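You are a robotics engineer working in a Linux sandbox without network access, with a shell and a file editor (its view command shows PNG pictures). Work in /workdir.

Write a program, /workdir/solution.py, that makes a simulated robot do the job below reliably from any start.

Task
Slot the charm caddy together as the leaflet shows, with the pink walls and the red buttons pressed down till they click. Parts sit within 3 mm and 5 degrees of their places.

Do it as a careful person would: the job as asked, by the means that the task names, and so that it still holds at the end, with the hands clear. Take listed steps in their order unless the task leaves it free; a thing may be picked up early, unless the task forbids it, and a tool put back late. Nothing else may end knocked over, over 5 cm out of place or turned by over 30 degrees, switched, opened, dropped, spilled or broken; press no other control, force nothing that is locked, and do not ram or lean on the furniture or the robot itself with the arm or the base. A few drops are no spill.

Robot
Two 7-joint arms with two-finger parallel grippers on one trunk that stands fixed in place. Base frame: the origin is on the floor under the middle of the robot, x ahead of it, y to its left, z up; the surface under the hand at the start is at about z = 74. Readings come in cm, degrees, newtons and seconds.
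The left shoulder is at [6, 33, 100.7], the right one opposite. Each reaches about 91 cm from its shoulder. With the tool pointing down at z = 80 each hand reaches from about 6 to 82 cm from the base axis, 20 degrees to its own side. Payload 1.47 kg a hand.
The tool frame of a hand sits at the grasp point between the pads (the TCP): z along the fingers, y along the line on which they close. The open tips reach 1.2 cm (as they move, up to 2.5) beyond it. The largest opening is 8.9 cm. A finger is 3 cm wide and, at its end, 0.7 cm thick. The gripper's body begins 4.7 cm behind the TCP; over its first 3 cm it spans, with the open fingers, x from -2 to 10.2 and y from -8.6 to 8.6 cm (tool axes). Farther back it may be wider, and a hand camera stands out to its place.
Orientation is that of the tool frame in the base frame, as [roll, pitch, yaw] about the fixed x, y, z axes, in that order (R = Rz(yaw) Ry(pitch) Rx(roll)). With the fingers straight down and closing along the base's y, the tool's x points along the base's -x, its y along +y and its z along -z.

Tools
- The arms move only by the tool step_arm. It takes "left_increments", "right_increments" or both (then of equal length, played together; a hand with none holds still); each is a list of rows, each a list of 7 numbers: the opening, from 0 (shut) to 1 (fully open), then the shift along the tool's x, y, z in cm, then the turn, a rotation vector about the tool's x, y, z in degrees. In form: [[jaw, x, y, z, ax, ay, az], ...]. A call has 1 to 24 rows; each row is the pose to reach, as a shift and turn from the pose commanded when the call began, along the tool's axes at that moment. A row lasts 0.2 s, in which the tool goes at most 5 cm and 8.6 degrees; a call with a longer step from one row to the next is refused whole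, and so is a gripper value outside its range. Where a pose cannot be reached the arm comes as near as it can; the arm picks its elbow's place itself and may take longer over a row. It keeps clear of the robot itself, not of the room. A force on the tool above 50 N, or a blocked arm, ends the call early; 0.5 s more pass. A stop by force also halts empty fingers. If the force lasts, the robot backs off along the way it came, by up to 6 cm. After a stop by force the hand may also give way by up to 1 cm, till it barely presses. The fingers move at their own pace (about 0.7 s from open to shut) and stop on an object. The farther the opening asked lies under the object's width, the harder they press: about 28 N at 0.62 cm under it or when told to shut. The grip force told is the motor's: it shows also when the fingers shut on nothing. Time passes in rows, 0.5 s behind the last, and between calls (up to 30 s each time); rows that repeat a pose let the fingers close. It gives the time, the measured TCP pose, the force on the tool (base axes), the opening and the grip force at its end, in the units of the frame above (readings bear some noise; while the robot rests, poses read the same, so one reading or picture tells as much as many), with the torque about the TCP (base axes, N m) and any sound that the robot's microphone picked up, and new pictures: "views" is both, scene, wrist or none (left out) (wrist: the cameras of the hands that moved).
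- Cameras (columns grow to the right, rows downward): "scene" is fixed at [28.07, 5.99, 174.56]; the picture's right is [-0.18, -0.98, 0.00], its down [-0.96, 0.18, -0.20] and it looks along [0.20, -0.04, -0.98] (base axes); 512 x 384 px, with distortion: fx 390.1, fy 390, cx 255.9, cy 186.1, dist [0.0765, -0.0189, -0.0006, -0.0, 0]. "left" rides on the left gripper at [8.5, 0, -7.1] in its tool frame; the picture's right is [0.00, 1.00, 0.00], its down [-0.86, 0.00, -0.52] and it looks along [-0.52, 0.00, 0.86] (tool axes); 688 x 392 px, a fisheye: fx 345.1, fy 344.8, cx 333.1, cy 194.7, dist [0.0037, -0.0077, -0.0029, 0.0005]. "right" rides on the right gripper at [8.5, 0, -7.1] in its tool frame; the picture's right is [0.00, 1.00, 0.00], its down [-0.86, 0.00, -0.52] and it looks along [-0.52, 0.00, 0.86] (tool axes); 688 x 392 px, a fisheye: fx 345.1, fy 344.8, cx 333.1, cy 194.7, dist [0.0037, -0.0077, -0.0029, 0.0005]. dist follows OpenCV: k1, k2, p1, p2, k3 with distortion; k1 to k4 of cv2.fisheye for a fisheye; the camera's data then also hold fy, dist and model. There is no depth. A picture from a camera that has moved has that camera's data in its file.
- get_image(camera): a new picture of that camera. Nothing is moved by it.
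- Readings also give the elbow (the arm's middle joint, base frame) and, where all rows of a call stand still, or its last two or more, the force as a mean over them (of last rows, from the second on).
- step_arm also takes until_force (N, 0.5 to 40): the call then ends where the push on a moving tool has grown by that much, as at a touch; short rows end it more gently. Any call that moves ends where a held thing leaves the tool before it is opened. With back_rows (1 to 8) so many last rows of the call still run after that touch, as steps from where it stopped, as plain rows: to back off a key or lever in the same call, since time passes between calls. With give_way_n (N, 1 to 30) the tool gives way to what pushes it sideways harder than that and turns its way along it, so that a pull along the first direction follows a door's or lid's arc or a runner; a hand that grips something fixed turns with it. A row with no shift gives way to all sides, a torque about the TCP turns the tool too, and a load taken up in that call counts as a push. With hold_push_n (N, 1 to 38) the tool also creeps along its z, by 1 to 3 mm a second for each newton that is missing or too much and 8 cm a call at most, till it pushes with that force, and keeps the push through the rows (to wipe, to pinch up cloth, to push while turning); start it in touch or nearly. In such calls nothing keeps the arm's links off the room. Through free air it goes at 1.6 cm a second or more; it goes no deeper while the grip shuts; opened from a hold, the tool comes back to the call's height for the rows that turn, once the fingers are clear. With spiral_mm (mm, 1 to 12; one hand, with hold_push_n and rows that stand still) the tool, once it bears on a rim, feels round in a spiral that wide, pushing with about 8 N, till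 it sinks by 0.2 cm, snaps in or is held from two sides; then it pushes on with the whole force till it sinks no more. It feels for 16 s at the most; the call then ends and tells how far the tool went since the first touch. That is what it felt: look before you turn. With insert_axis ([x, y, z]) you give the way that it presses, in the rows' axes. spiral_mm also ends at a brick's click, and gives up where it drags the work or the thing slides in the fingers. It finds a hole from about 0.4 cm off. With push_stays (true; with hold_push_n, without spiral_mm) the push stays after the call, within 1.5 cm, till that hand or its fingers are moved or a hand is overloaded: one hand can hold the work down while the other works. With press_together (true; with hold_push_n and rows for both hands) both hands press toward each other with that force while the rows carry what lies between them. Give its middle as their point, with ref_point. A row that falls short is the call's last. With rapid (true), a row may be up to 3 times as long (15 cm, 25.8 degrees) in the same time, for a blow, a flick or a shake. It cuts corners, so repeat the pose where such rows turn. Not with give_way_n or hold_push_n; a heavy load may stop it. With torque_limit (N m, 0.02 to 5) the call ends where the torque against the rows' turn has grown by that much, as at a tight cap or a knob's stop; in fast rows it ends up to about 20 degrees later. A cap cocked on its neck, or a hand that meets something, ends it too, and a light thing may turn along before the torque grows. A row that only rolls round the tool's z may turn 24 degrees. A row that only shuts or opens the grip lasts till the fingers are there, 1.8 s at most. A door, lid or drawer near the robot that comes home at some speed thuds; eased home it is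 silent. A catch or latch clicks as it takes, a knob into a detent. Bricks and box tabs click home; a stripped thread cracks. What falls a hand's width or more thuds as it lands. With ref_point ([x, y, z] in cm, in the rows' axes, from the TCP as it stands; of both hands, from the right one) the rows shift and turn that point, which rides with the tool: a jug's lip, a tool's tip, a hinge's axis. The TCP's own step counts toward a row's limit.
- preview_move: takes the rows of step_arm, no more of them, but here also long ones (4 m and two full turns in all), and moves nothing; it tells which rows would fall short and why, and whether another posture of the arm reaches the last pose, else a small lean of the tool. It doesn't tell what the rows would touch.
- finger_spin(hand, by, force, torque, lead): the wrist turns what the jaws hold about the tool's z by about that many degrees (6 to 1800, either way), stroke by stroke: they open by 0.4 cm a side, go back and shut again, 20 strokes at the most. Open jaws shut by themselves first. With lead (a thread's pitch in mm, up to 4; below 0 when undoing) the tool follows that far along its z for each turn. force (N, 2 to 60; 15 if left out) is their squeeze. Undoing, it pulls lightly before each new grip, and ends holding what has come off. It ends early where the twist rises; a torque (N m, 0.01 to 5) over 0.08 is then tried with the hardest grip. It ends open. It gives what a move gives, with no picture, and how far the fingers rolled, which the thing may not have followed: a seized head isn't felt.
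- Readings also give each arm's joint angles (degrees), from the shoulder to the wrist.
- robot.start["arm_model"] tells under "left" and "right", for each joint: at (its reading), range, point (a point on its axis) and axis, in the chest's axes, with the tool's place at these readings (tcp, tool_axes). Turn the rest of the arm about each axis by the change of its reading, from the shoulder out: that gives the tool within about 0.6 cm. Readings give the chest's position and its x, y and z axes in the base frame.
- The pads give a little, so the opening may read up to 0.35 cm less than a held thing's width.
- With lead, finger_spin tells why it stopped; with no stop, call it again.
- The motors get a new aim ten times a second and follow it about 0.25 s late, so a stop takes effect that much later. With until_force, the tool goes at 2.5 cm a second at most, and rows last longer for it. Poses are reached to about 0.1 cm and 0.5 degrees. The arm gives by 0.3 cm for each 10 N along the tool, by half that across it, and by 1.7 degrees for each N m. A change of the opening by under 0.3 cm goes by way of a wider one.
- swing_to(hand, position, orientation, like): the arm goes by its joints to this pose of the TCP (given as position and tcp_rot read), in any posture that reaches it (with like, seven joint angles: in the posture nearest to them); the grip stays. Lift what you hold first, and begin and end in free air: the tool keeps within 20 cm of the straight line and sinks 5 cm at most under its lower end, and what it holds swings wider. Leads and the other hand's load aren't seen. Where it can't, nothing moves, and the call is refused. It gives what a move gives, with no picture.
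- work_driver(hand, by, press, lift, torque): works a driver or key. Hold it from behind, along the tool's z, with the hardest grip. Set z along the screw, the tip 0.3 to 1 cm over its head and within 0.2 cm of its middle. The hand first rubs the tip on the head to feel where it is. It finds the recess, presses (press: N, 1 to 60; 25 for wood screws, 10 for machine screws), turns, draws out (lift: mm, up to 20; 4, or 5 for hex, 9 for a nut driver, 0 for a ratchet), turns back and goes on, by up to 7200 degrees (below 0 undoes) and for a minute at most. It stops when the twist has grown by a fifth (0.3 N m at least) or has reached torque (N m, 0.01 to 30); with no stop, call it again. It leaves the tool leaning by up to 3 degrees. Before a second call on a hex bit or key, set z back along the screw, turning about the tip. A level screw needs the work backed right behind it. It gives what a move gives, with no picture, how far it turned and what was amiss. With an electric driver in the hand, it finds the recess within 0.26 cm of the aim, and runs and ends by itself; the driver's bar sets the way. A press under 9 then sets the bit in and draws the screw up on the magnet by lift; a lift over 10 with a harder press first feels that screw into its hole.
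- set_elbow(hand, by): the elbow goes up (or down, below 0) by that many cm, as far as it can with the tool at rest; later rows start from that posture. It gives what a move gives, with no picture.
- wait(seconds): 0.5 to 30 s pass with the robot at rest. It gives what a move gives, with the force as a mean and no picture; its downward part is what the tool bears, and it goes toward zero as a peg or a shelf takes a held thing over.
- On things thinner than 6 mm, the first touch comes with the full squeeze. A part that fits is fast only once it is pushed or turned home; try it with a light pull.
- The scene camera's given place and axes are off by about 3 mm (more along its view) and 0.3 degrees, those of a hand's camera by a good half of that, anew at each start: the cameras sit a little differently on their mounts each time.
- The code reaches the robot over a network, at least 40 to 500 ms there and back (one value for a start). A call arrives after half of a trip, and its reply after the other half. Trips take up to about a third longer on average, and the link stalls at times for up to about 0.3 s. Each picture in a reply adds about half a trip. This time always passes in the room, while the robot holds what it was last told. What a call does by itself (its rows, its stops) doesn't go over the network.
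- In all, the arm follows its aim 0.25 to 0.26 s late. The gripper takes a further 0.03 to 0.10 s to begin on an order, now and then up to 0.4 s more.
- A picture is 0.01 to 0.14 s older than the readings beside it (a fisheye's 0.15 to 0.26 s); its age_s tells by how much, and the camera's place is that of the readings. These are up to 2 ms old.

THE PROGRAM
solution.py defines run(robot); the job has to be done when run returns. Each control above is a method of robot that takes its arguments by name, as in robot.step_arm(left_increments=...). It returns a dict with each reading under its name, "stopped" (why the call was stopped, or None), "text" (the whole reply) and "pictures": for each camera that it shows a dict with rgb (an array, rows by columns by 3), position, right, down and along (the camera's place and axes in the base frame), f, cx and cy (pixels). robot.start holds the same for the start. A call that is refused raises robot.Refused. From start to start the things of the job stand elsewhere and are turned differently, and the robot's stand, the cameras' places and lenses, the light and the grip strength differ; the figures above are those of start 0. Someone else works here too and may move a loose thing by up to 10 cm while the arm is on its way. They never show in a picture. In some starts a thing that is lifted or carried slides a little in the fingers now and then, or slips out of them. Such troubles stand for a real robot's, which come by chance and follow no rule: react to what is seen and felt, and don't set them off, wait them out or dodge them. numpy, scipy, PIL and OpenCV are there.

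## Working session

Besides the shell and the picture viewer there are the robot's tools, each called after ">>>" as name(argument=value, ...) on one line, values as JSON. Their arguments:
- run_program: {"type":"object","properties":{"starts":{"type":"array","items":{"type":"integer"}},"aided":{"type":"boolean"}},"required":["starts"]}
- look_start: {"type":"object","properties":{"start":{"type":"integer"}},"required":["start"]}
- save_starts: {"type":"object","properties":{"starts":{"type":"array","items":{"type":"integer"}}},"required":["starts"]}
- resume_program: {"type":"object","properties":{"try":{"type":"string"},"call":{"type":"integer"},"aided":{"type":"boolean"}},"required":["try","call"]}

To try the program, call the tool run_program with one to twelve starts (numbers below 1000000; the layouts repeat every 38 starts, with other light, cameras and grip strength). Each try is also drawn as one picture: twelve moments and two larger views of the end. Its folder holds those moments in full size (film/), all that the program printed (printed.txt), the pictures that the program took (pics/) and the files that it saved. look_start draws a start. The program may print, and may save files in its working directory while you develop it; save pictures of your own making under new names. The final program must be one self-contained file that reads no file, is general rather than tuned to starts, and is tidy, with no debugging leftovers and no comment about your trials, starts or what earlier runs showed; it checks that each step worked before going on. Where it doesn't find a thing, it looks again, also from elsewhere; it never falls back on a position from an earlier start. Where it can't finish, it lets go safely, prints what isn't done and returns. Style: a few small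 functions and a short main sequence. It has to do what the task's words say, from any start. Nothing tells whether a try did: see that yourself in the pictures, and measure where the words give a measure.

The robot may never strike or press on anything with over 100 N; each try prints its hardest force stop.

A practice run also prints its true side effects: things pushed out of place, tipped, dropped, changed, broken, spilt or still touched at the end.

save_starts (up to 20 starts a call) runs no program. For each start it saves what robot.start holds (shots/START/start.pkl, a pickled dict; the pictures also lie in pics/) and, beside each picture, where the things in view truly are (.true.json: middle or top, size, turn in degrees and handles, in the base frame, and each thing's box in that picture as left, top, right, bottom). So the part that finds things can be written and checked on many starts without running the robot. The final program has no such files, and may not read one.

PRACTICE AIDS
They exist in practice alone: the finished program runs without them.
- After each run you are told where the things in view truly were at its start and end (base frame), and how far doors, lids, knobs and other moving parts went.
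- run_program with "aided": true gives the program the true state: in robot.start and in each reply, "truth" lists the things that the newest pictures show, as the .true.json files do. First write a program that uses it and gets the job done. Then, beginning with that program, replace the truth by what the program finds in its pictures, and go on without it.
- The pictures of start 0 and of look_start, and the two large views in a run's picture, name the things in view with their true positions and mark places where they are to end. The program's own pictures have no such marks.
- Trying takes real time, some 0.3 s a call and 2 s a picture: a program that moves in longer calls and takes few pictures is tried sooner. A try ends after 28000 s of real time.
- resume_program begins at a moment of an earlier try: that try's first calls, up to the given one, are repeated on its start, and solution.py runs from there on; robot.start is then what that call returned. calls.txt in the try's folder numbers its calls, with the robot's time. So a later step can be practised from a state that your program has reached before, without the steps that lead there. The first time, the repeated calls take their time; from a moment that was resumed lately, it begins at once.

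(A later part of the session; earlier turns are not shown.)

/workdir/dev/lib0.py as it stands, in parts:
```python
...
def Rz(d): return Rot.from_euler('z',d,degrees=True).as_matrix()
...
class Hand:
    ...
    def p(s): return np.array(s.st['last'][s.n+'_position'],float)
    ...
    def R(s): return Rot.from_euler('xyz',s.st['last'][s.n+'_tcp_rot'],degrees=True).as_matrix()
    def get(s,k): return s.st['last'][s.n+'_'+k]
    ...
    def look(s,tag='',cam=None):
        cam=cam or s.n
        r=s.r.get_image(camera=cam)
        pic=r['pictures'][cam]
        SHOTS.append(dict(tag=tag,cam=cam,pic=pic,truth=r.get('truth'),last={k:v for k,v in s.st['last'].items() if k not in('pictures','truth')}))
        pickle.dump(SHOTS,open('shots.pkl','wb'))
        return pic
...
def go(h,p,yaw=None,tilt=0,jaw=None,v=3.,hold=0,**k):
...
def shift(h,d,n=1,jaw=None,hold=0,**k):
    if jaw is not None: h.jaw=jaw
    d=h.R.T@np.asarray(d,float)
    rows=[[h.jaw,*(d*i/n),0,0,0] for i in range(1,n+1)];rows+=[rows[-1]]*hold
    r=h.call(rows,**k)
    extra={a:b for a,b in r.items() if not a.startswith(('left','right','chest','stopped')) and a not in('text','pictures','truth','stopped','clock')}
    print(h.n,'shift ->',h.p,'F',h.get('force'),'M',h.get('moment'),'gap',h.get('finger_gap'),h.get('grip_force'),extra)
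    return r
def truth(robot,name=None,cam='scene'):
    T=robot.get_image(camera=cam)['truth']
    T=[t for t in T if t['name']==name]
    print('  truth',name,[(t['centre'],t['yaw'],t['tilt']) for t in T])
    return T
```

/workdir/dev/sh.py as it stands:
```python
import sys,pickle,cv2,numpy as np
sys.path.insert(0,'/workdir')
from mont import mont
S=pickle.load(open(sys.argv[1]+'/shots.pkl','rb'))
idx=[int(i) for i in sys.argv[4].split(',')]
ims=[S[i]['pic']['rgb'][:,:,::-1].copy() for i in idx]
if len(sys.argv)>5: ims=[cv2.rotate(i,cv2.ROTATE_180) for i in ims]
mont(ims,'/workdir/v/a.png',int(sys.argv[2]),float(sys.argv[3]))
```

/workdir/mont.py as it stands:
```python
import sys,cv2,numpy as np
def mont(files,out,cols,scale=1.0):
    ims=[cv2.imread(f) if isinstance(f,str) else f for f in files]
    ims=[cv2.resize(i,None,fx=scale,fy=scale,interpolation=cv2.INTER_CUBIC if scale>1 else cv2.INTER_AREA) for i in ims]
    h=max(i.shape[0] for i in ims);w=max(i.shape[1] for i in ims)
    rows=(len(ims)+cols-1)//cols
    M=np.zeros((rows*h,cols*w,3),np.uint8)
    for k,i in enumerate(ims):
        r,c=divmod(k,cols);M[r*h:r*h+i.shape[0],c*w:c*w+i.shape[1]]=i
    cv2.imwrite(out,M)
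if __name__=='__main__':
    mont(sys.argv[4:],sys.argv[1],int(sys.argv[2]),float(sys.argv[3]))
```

View /workdir/v/a.png

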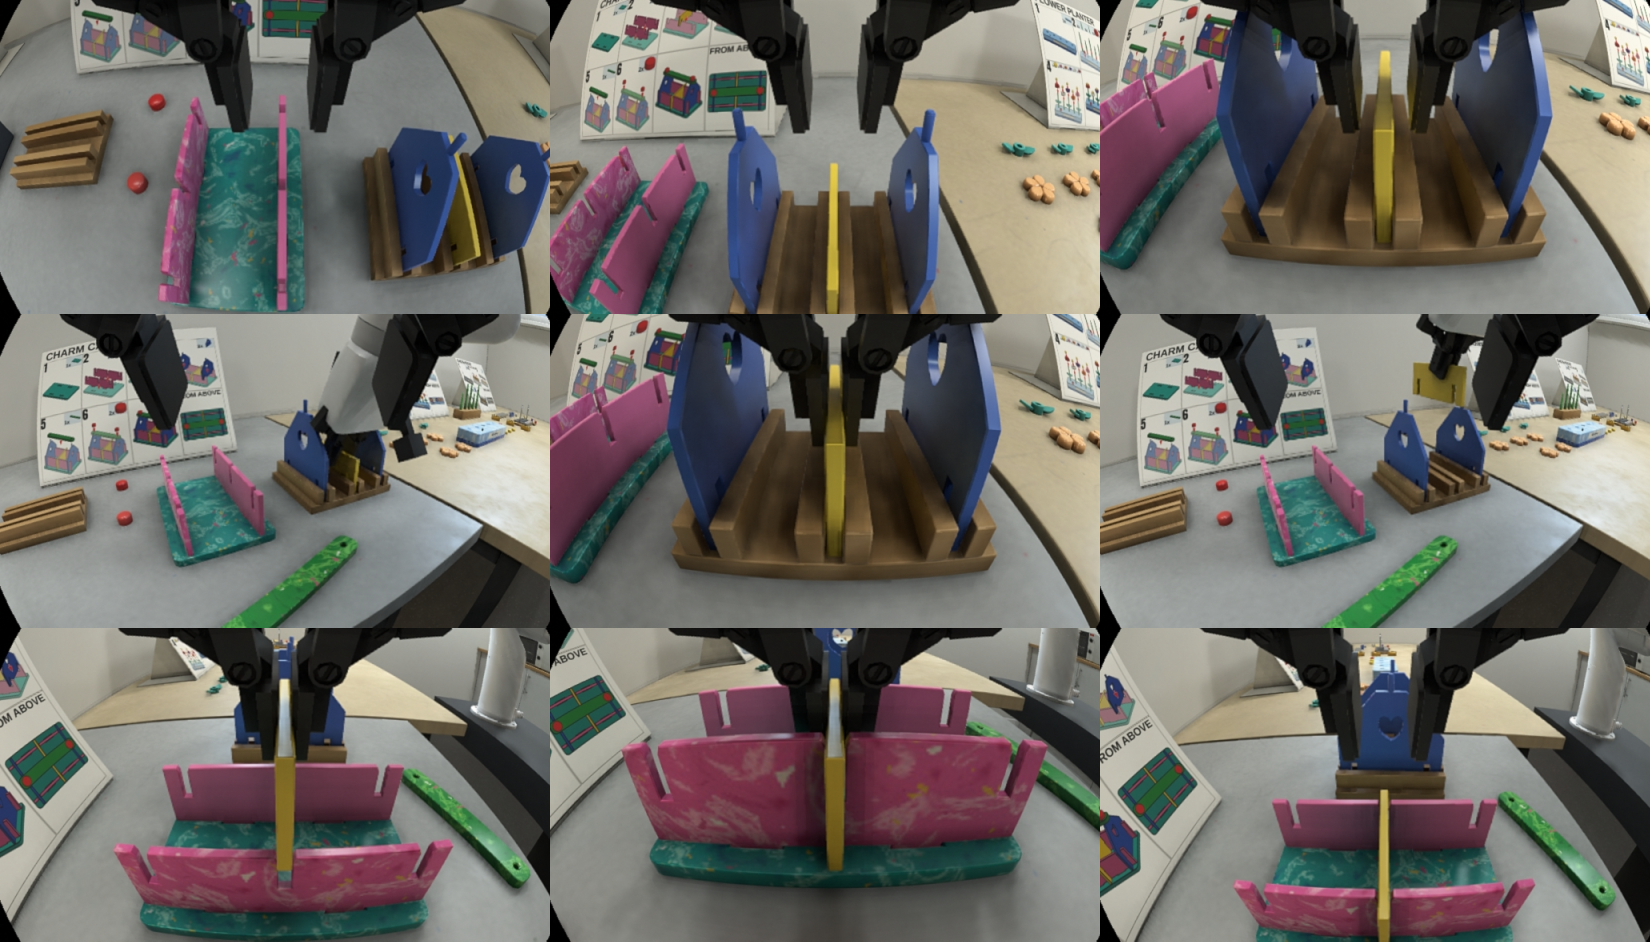

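```bash
cd /workdir; tail -2 runs/006_start0/calls.txt | cut -c1-200
cat > dev/e4.py <<'E'
def descend(h,dist,step=0.3,lim=12):
    for i in range(int(dist/step)):
        r=shift(h,[0,0,-step],1)
        if abs(h.get('force')[2])>lim: break
def run(robot):
    st={'last':robot.start}
    L=Hand(robot,'left',st);R=Hand(robot,'right',st)
    go(R,[54,0,98],-90)
    go(L,[38,30,100],0)
    for src,s in (([55.7,-9.4],1),([55.1,-19.4],-1)):
        F=truth(robot,'caddy floor','scene' if s==1 else 'right')[0]
        go(R,src+[98],-4,jaw=0.3);R.look('pre')
        go(R,src+[91],-4,hold=1);R.look('pre')
        go(R,src+[85],-4,hold=1,until_force=5)
        shift(R,[0,0,0],1,jaw=0,hold=2);R.look('held')
        shift(R,[0,0,14],5)
        yaw=F['yaw']%180-180-90
        c=np.array(F['centre'][:2]+[0])+Rz(yaw+90)@[-7.2*s,0,0]
        if s==-1:
            # drag the caddy is skipped: lean instead
            pass
        go(R,c+[0,0,99],yaw);go(R,c+[0,0,90.5],yaw,hold=1);go(R,c+[0,0,90.5],yaw,hold=1);R.look('above')
        truth(robot,'end wall','right')
        descend(R,7.5,0.5)
        truth(robot,'end wall','right')
        if R.p[2]>85.3:
            r=shift(R,[0,0,0],3,hold_push_n=6,spiral_mm=5);descend(R,6,0.5);truth(robot,'end wall','right')
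        shift(R,[0,0,0],1,jaw=0.3,hold=2);shift(R,[0,0,8],3);R.look('after')
        if s==1:
            go(R,[55,2,98],yaw,jaw=0.25);go(R,[56.6,4.6,81],yaw)
            shift(R,[0,0,0],1,jaw=0,hold=2);shift(R,[0,0,0.0],1)
            shift(R,[-2.5,-2,0],8)
            shift(R,[0,0,0],1,jaw=0.25,hold=2);shift(R,[0,0,17],6)
    go(R,[40,-35,100],-15)
    go(L,[39.8,1,95],108-180+180,jaw=0.55);L.look('bar')
    go(L,[39.8,1,80],108);L.look('bar')
    shift(L,[0,0,-5],10,until_force=3);shift(L,[0,0,0.2],1)
    shift(L,[0,0,0],1,jaw=0,hold=2);L.look('barheld');shift(L,[0,0,16],6);L.look('barheld')
    F=truth(robot,'caddy floor','scene')[0]
    yaw=F['yaw']%180-180
    c=np.array(F['centre'][:2]+[0])
    go(L,c+[0,0,92],yaw);go(L,c+[0,0,90.3],yaw,hold=1);go(L,c+[0,0,90.3],yaw,hold=1);L.look('barabove');truth(robot,'handle bar','left')
    descend(L,4,0.3,8);truth(robot,'handle bar','left')
    if L.p[2]>88.2:
        r=shift(L,[0,0,0],3,hold_push_n=6,spiral_mm=5);descend(L,3,0.3,8);truth(robot,'handle bar','left')
    shift(L,[0,0,0],1,jaw=0.5,hold=2);shift(L,[0,0,6],3);L.look('after')
    go(L,[59.1,15.4,94],90,jaw=0.5)
    go(L,[59.1,15.4,79],90);L.look('button')
    shift(L,[0,0,-4],10,until_force=3);shift(L,[0,0,0.3],1)
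    shift(L,[0,0,0],1,jaw=0,hold=2);L.look('bheld');shift(L,[0,0,16],6);L.look('bheld')
    c=c+Rz(yaw)@[-7.2,0,0]
    go(L,c+[0,0,93],90);go(L,c+[0,0,90.6],90,hold=1);go(L,c+[0,0,90.6],90,hold=1);L.look('babove');truth(robot,'locking button','left')
    descend(L,3.5,0.2,20);truth(robot,'locking button','left')
    shift(L,[0,0,0],1,jaw=0.5,hold=2);shift(L,[0,0,6],3);L.look('after')
E
cat dev/lib0.py dev/e4.py > solution.py
```

```text
121 157.7 s get_image
122 158.1 s get_image
```

>>> resume_program(try="006_start0", call=122, aided=true)

```text
start 0: the program crashed; ended at 283 s after 76 calls; force stops 2, the hardest at 50 N; side effects: none; picture: runs/007_start0/film.png
truly, at the start (base frame, cm): caddy floor middle [63.8, 2.7, 74.5], turned 169.0 degrees; divider middle [55.3, -14.6, 77.7], turned -93.0 degrees; end wall middle [55.0, -19.6, 81.3], turned -93.0 degrees; end wall middle [55.6, -9.6, 81.3], turned -93.0 degrees; handle bar middle [39.8, 1.0, 74.5], turned -72.0 degrees; long wall middle [60.6, 28.9, 78.1], turned -84.0 degrees; long wall middle [65.6, 29.4, 78.1], turned -84.0 degrees; locking button middle [70.2, 15.9, 74.7], turned 99.0 degrees; locking button middle [59.1, 15.4, 74.7], turned -84.0 degrees; slotted block middle [63.1, 29.1, 75.5], turned -84.0 degrees; address label middle [57.3, 50.5, 81.5], turned -90.0 degrees; label feeder middle [61.1, 50.5, 77.7], turned -90.0 degrees; slotted block middle [55.3, -14.6, 75.5], turned -3.0 degrees; blue tape gun middle [54.9, 65.4, 76.9], turned 10.0 degrees; leaflet middle [87.1, 13.0, 87.3], turned -93.0 degrees
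truly, at the end (base frame, cm): caddy floor middle [56.9, 5.2, 74.5], turned -176.0 degrees; divider middle [57.8, 5.3, 81.9], turned 4.0 degrees; end wall middle [49.7, 4.8, 81.1], turned 4.0 degrees; end wall middle [64.1, 5.7, 81.1], turned 4.0 degrees; handle bar middle [39.8, 1.0, 74.5], turned -72.0 degrees; long wall middle [56.6, 9.2, 77.1], turned -176.0 degrees; long wall middle [57.2, 1.2, 77.1], turned -176.0 degrees; locking button middle [70.2, 15.9, 74.7], turned 99.0 degrees; locking button middle [59.1, 15.4, 74.7], turned -84.0 degrees; slotted block middle [55.4, -14.3, 75.5], turned -4.0 degrees; slotted block middle [63.0, 29.1, 75.5], turned -84.0 degrees; address label middle [57.3, 50.5, 81.5], turned -90.0 degrees; label feeder middle [61.1, 50.5, 77.7], turned -90.0 degrees; leaflet middle [87.1, 13.0, 87.3], turned -93.0 degrees
  4.53 87.95] F [-0.1, 0.3, -1.4] M [0.01, -0.02, -0.01] gap 0.61 27.6 {'stops so far': '2, the hardest at 50 N'}
right shift -> [49.17  4.46 87.49] F [-0.5, -0.6, -0.7] M [0.0, -0.05, -0.03] gap 0.61 27.2 {'stops so far': '2, the hardest at 50 N'}
right shift -> [49.2   4.54 87.26] F [-0.7, -0.1, 4.4] M [-0.06, 0.07, -0.06] gap 0.61 27.8 {'stops so far': '2, the hardest at 50 N'}
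right shift -> [49.27  4.56 87.26] F [-3.0, -2.7, 10.6] M [-0.22, 0.24, -0.09] gap 0.61 27.2 {'stops so far': '2, the hardest at 50 N'}
right shift -> [49.29  4.57 87.25] F [-5.3, -3.9, 19.3] M [-0.29, 0.36, -0.08] gap 0.61 27.2 {'stops so far': '2, the hardest at 50 N'}
  truth end wall [([49.3, 4.7, 83.6], 3.0, 1), ([63.6, 5.2, 81.1], 3.0, 0)]
right STOPPED stopped in row 3 (right hand): it sank and bears again, or is held from two sides; the commanded pose is now the measured one
right shift -> [49.26  4.31 85.79] F [0.5, 0.2, 0.0] M [-0.1, 0.09, 0.01] gap 0.61 27.7 {'the right tool went since the first touch': [-0.02, -0.28, -1.47], 'heard': 'pop', 'stops so far': '2, the hardest at 50 N'}
right shift -> [49.29  4.34 85.78] F [-2.0, -2.7, 8.3] M [-0.21, 0.27, -0.04] gap 0.61 27.4 {'heard': 'snap', 'stops so far': '2, the hardest at 50 N'}
right shift -> [49.36  4.37 85.57] F [-4.1, -3.3, 13.9] M [-0.33, 0.43, -0.03] gap 0.61 27.3 {'stops so far': '2, the hardest at 50 N'}
  truth end wall [([49.6, 4.6, 81.9], 4.0, 4), ([64.2, 5.8, 81.1], 4.0, 0)]
right shift -> [49.37  4.33 85.53] F [0.0, 0.0, -0.1] M [0.02, 0.0, -0.02] gap 2.67 0.1 {'stops so far': '2, the hardest at 50 N'}
right shift -> [49.04  4.2  92.66] F [0.3, -0.2, -0.1] M [0.03, 0.0, -0.01] gap 2.67 0.0 {'stops so far': '2, the hardest at 50 N'}
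Traceback (most recent call last):
  File "solution.py", line 127, in run
    go(R,[40,-35,100],-15)
    ~~^^^^^^^^^^^^^^^^^^^^
  File "solution.py", line 77, in go
    r=h.call(rows,**k);W=W[20:]
  File "solution.py", line 22, in call
    r=s.r.step_arm(**{s.n+'_increments':[list(map(float,x)) for x in rows]},**k)
Refused: row 1 steps farther than a row can; nothing moved
```

```bash
cd /workdir; grep -v -E '^(left_|right_|chest|clock|left joints)' runs/007_start0/printed.txt | cut -c1-170 | sed -n 8,52p; python3 dev/sh.py runs/007_start0 3 0.7 0,1,2,3,4,8 r
```

```text
right shift -> [55.65 -9.34 99.01] F [-0.4, -0.3, -1.3] M [0.02, -0.01, 0.02] gap 0.61 27.6 {'stops so far': '1, the hardest at 50 N'}
right go [63.3  5.4 99. ] -270 err [-0.44 -0.65 -0.08] 11.10 J [42.4, 59.6, -38.2, 26.5, 32.9, 98.6, 105.1] F [-0.7, 0.1, -0.5] gap 0.61 
right go [63.3  5.4 90.5] -270 err [-0.   -0.12  0.01] 0.20 J [51.2, 57.4, -40.7, 48.8, 33.4, 82.9, 111.7] F [0.1, 0.6, -0.2] gap 0.61 
right go [63.3  5.4 90.5] -270 err [0.03 0.05 0.02] 0.22 J [50.9, 57.9, -40.5, 47.7, 33.4, 83.3, 112.0] F [0.4, 0.0, -1.4] gap 0.61 
  truth end wall [([55.2, -19.3, 81.3], -94.0, 0), ([63.3, 5.5, 86.6], 0.0, 0)]
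right shift -> [63.35  5.47 90.03] F [0.2, 0.6, -0.4] M [-0.04, 0.02, -0.02] gap 0.61 27.7 {'stops so far': '1, the hardest at 50 N'}
right shift -> [63.3   5.46 89.43] F [0.3, -0.7, -0.6] M [-0.02, -0.02, 0.0] gap 0.61 27.5 {'stops so far': '1, the hardest at 50 N'}
right shift -> [63.29  5.5  88.99] F [0.1, 0.8, -0.5] M [-0.03, 0.02, 0.02] gap 0.61 27.6 {'stops so far': '1, the hardest at 50 N'}
right shift -> [63.29  5.48 88.47] F [0.6, -0.6, -0.6] M [-0.02, 0.0, 0.0] gap 0.61 26.9 {'stops so far': '1, the hardest at 50 N'}
right shift -> [63.31  5.48 87.97] F [0.8, 0.1, -0.2] M [0.02, 0.01, 0.0] gap 0.61 28.1 {'stops so far': '1, the hardest at 50 N'}
right shift -> [63.32  5.48 87.56] F [-0.2, -0.4, -0.3] M [0.03, 0.04, 0.0] gap 0.61 27.8 {'stops so far': '1, the hardest at 50 N'}
right shift -> [63.24  5.45 86.91] F [1.0, 0.2, -0.9] M [0.01, -0.03, 0.03] gap 0.61 27.6 {'stops so far': '1, the hardest at 50 N'}
right shift -> [63.33  5.53 86.54] F [-0.3, 0.2, 0.0] M [0.0, 0.02, 0.0] gap 0.61 27.5 {'stops so far': '1, the hardest at 50 N'}
right shift -> [63.3   5.47 86.03] F [-0.1, 0.3, -1.2] M [0.02, 0.01, -0.02] gap 0.61 27.3 {'stops so far': '1, the hardest at 50 N'}
right shift -> [63.32  5.46 85.51] F [-0.2, 0.9, -0.2] M [0.07, 0.04, 0.01] gap 0.61 27.1 {'stops so far': '1, the hardest at 50 N'}
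right shift -> [63.34  5.51 85.04] F [0.8, 1.6, 0.1] M [0.01, 0.0, -0.01] gap 0.61 27.9 {'stops so far': '1, the hardest at 50 N'}
right shift -> [63.36  5.52 85.04] F [-2.0, -1.0, 6.5] M [-0.11, 0.09, 0.03] gap 0.61 27.8 {'stops so far': '1, the hardest at 50 N'}
right shift -> [63.43  5.54 85.03] F [-3.9, -2.4, 11.8] M [-0.17, 0.18, 0.03] gap 0.61 27.8 {'stops so far': '1, the hardest at 50 N'}
right shift -> [63.43  5.55 85.03] F [-4.8, -3.3, 18.7] M [-0.22, 0.29, 0.0] gap 0.61 27.6 {'stops so far': '1, the hardest at 50 N'}
  truth end wall [([55.2, -19.3, 81.3], -94.0, 0), ([63.4, 5.6, 81.1], 0.0, 0)]
right shift -> [63.43  5.54 85.04] F [0.3, 0.2, 0.0] M [0.04, -0.01, 0.0] gap 2.67 0.0 {'stops so far': '1, the hardest at 50 N'}
right shift -> [63.35  5.41 91.52] F [-0.4, -0.2, 0.6] M [0.0, -0.01, -0.03] gap 2.67 0.1 {'stops so far': '1, the hardest at 50 N'}
right go [55.  2. 98.] -270 err [-0.15  0.11 -0.01] 0.14 J [68.5, 32.9, -45.9, 79.7, 23.5, 77.0, 112.0] F [-0.5, 0.0, 0.2] gap 2.18 
right STOPPED stopped in row 6 (right hand): the force on the tool passed its limit at 50 N (the readings are from after the stop); the commanded pose is now the measured
right go [56.6  4.6 81. ] -270 err [-0.33  0.01  0.54] 0.95 J [64.7, 47.9, -39.1, 82.9, 32.2, 61.6, 108.5] F [-0.6, -0.4, 4.4] gap 2.92 
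right shift -> [56.28  4.65 81.64] F [-0.6, -0.4, 5.1] M [0.0, -0.04, -0.01] gap 2.38 21.8 {'stops so far': '2, the hardest at 50 N'}
right shift -> [56.28  4.64 81.64] F [0.2, -0.2, 4.8] M [0.04, -0.02, 0.01] gap 2.38 21.6 {'stops so far': '2, the hardest at 50 N'}
right shift -> [53.64  2.61 81.35] F [1.0, 1.0, -0.2] M [0.0, 0.01, 0.01] gap 0.02 21.0 {'stops so far': '2, the hardest at 50 N'}
right shift -> [53.64  2.62 81.35] F [-0.3, 0.5, 1.0] M [0.04, -0.04, -0.01] gap 2.2 0.1 {'stops so far': '2, the hardest at 50 N'}
right shift -> [53.53  2.6  98.43] F [-0.2, 0.1, 0.2] M [0.01, 0.0, 0.05] gap 2.2 0.1 {'stops so far': '2, the hardest at 50 N'}
  truth caddy floor [([56.3, 4.8, 74.5], -177.0, 0)]
right go [ 55.1 -19.4  98. ] -4 err [-0.15  0.06 -0.05] 0.32 J [34.5, 7.5, -20.0, 106.3, 2.9, 66.9, -162.4] F [-0.1, 0.2, 0.2] gap 2.68 
right go [ 55.1 -19.4  91. ] -4 err [ 0.07 -0.01  0.02] 0.24 J [37.8, 11.8, -23.7, 113.2, 5.5, 56.1, -164.7] F [0.3, 0.2, 0.7] gap 2.68 
right go [ 55.1 -19.4  85. ] -4 err [-0.05  0.   -0.04] 0.36 J [36.3, 17.0, -21.8, 117.2, 8.3, 47.2, -166.1] F [0.3, -0.6, 0.4] gap 2.68 
right shift -> [ 55.05 -19.38  84.97] F [0.9, 0.7, 0.4] M [0.08, 0.0, 0.05] gap 0.61 27.3 {'stops so far': '2, the hardest at 50 N'}
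right shift -> [ 55.06 -19.51  99.07] F [0.2, -0.5, 0.1] M [-0.04, 0.02, 0.0] gap 0.61 27.4 {'stops so far': '2, the hardest at 50 N'}
right go [49.11  4.42 99.  ] -267 err [-0.01  0.01  0.03] 0.25 J [72.3, 23.2, -38.9, 88.2, 14.8, 73.9, 118.4] F [-0.4, 0.1, -0.2] gap 0.61 
right go [49.11  4.42 90.5 ] -267 err [-0.04 -0.04 -0.04] 0.32 J [71.5, 26.7, -36.4, 97.6, 17.5, 61.5, 116.9] F [0.1, -0.2, -0.5] gap 0.61 
right go [49.11  4.42 90.5 ] -267 err [-0.01  0.03 -0.04] 0.24 J [71.4, 26.6, -36.3, 97.8, 17.7, 61.2, 116.4] F [0.7, 0.2, -1.2] gap 0.61 
  truth end wall [([49.1, 4.6, 86.8], 3.0, 0), ([63.5, 5.2, 81.1], 3.0, 0)]
right shift -> [49.09  4.43 90.01] F [-0.1, 0.5, -0.3] M [0.0, 0.01, 0.05] gap 0.61 28.1 {'stops so far': '2, the hardest at 50 N'}
right shift -> [49.13  4.44 89.49] F [0.7, 0.1, 0.4] M [-0.02, -0.02, 0.02] gap 0.61 27.6 {'stops so far': '2, the hardest at 50 N'}
right shift -> [49.16  4.49 89.  ] F [1.7, -0.2, 0.1] M [-0.03, -0.03, -0.06] gap 0.61 28.2 {'stops so far': '2, the hardest at 50 N'}
right shift -> [49.15  4.51 88.51] F [0.5, -0.2, -1.1] M [-0.02, -0.01, 0.03] gap 0.61 27.2 {'stops so far': '2, the hardest at 50 N'}
right shift -> [49.16  4.53 87.95] F [-0.1, 0.3, -1.4] M [0.01, -0.02, -0.01] gap 0.61 27.6 {'stops so far': '2, the hardest at 50 N'}
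```

View /workdir/v/a.png

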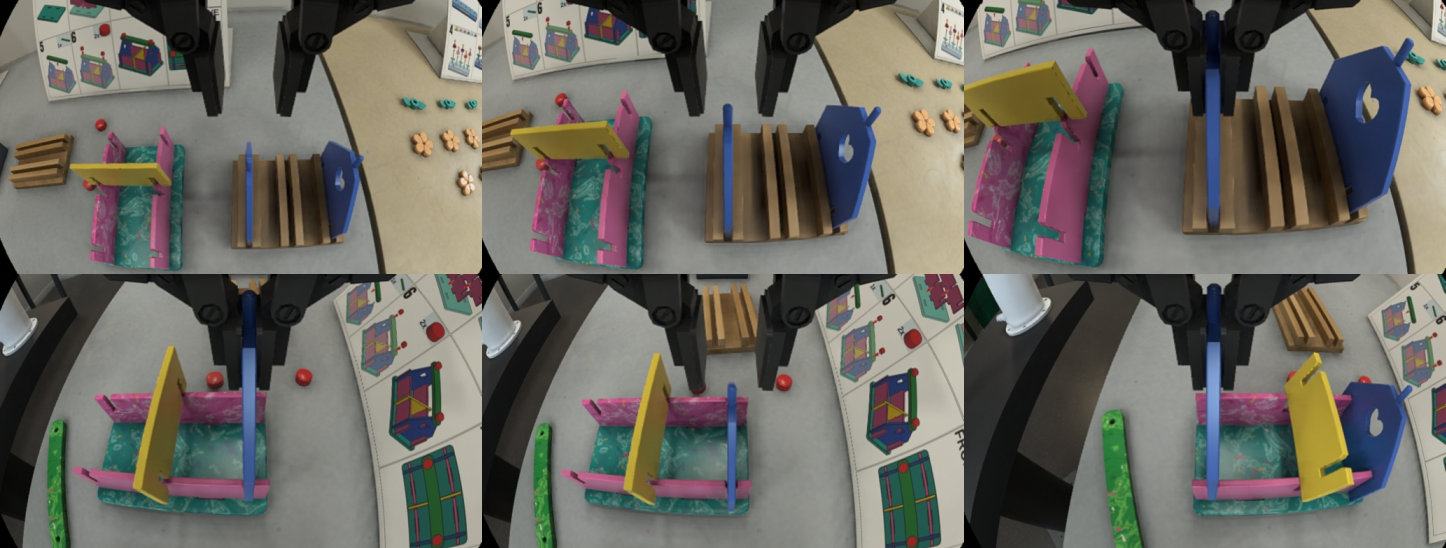

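```bash
cd /workdir; grep -v -E '^(left_|right_|chest|clock|left joints)' runs/007_start0/printed.txt | cut -c1-170 | sed -n 1,7p; sed -n '55,60p;118,125p' runs/007_start0/calls.txt; sed -n '55,60p;118,125p' runs/006_start0/calls.txt; ls runs/007_start0/film
```

```text
right go [54.  0. 98.] -90 err [0.05 0.16 0.03] 0.33 J [55.5, 23.9, -26.3, 85.8, 10.6, 72.8, -62.1] F [-0.3, 0.1, -0.3] gap 2.17 
left go [ 38.  30. 100.] 0 err [-0.02  0.    0.03] 0.14 J [51.3, -39.3, -36.4, 138.5, -22.8, 76.1, -152.6] F [-0.8, -0.3, 0.1] gap 8.91 
  truth caddy floor [([56.1, 5.4, 74.5], 180.0, 0)]
right go [55.7 -9.4 98. ] -4 err [-0.02  0.01  0.  ] 0.33 J [38.9, 15.4, -15.5, 96.0, 4.7, 69.1, -153.7] F [0.3, 0.5, 0.4] gap 2.67 
right go [55.7 -9.4 91. ] -4 err [-0.05 -0.13  0.01] 0.36 J [40.8, 18.9, -17.4, 103.2, 6.3, 59.0, -154.7] F [0.8, -0.6, 0.5] gap 2.67 
right go [55.7 -9.4 85. ] -4 err [ 0.01  0.14 -0.03] 0.37 J [39.3, 23.6, -15.4, 107.0, 8.3, 50.4, -156.4] F [0.9, 0.0, -1.1] gap 2.67 
right shift -> [55.72 -9.26 84.99] F [-0.1, 0.4, 0.7] M [-0.01, -0.01, -0.02] gap 0.61 27.7 {'stops so far': '1, the hardest at 50 N'}
55 71.7 s get_image
56 74.2 s step_arm
57 75.5 s step_arm
58 76.9 s step_arm
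59 79.9 s step_arm
60 81.5 s step_arm
118 166.2 s get_image
119 168.3 s step_arm
120 169.6 s step_arm
121 169.8 s get_image
122 170.1 s get_image
123 172.8 s step_arm
124 173.7 s step_arm
125 173.9 s get_image
55 71.7 s get_image
56 74.2 s step_arm
57 75.5 s step_arm
58 76.9 s step_arm
59 80.0 s step_arm
60 81.6 s step_arm
118 153.9 s get_image
119 156.0 s step_arm
120 157.5 s step_arm
121 157.7 s get_image
122 158.1 s get_image
00_74s.png
01_88s.png
02_113s.png
03_129s.png
04_146s.png
05_163s.png
06_173s.png
07_183s.png
08_206s.png
09_231s.png
10_260s.png
11_283s.png
```

```bash
cd /workdir; cat > dev/e5.py <<'E'
def run(robot):
    global print
    st={'last':robot.start}
    L=Hand(robot,'left',st);R=Hand(robot,'right',st)
    import builtins
    print=lambda *a,**k:None
    go(L,[32,42,104],25,v=4.5);go(R,[32,-42,104],-25,v=4.5)
    L.look('scene','scene')
    go(L,[52,18,108],0,v=4.5,hold=1);L.look('wide')
    go(L,[32,42,104],25,v=4.5)
    go(R,[52,-12,108],0,v=4.5,hold=1);R.look('wide')
E
cat dev/lib0.py dev/e5.py > solution.py
```

```text
(no output)
```

>>> run_program(starts=[31], aided=true)

```text
start 31: the program ran to its end; ended at 15 s after 8 calls; force stops 0; side effects: none; picture: runs/008_start31/film.png
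truly, at the start (base frame, cm): caddy floor middle [65.8, -3.5, 74.5], turned -13.0 degrees; divider middle [72.9, -22.5, 77.7], turned -128.0 degrees; end wall middle [69.9, -26.4, 81.3], turned -128.0 degrees; end wall middle [76.0, -18.5, 81.3], turned -128.0 degrees; handle bar middle [62.6, 23.9, 74.5], turned 70.0 degrees; long wall middle [73.2, 17.4, 78.1], turned -108.0 degrees; long wall middle [77.9, 15.9, 78.1], turned -108.0 degrees; locking button middle [62.5, 9.0, 74.7], turned 48.0 degrees; locking button middle [52.8, -15.1, 74.7], turned 119.0 degrees; slotted block middle [72.9, -22.5, 75.5], turned -38.0 degrees; address label middle [72.3, 35.5, 81.5], turned -90.0 degrees; slotted block middle [75.6, 16.7, 75.5], turned -108.0 degrees
truly, at the end (base frame, cm): caddy floor middle [65.8, -3.5, 74.5], turned -13.0 degrees; divider middle [72.9, -22.5, 77.7], turned -128.0 degrees; end wall middle [69.9, -26.4, 81.3], turned -128.0 degrees; end wall middle [76.0, -18.5, 81.3], turned -128.0 degrees; handle bar middle [62.6, 23.9, 74.5], turned 70.0 degrees; long wall middle [73.2, 17.4, 78.1], turned -108.0 degrees; long wall middle [77.9, 15.9, 78.1], turned -108.0 degrees; locking button middle [62.5, 9.0, 74.7], turned 48.0 degrees; locking button middle [52.8, -15.1, 74.7], turned 119.0 degrees; slotted block middle [72.9, -22.5, 75.5], turned -38.0 degrees
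```

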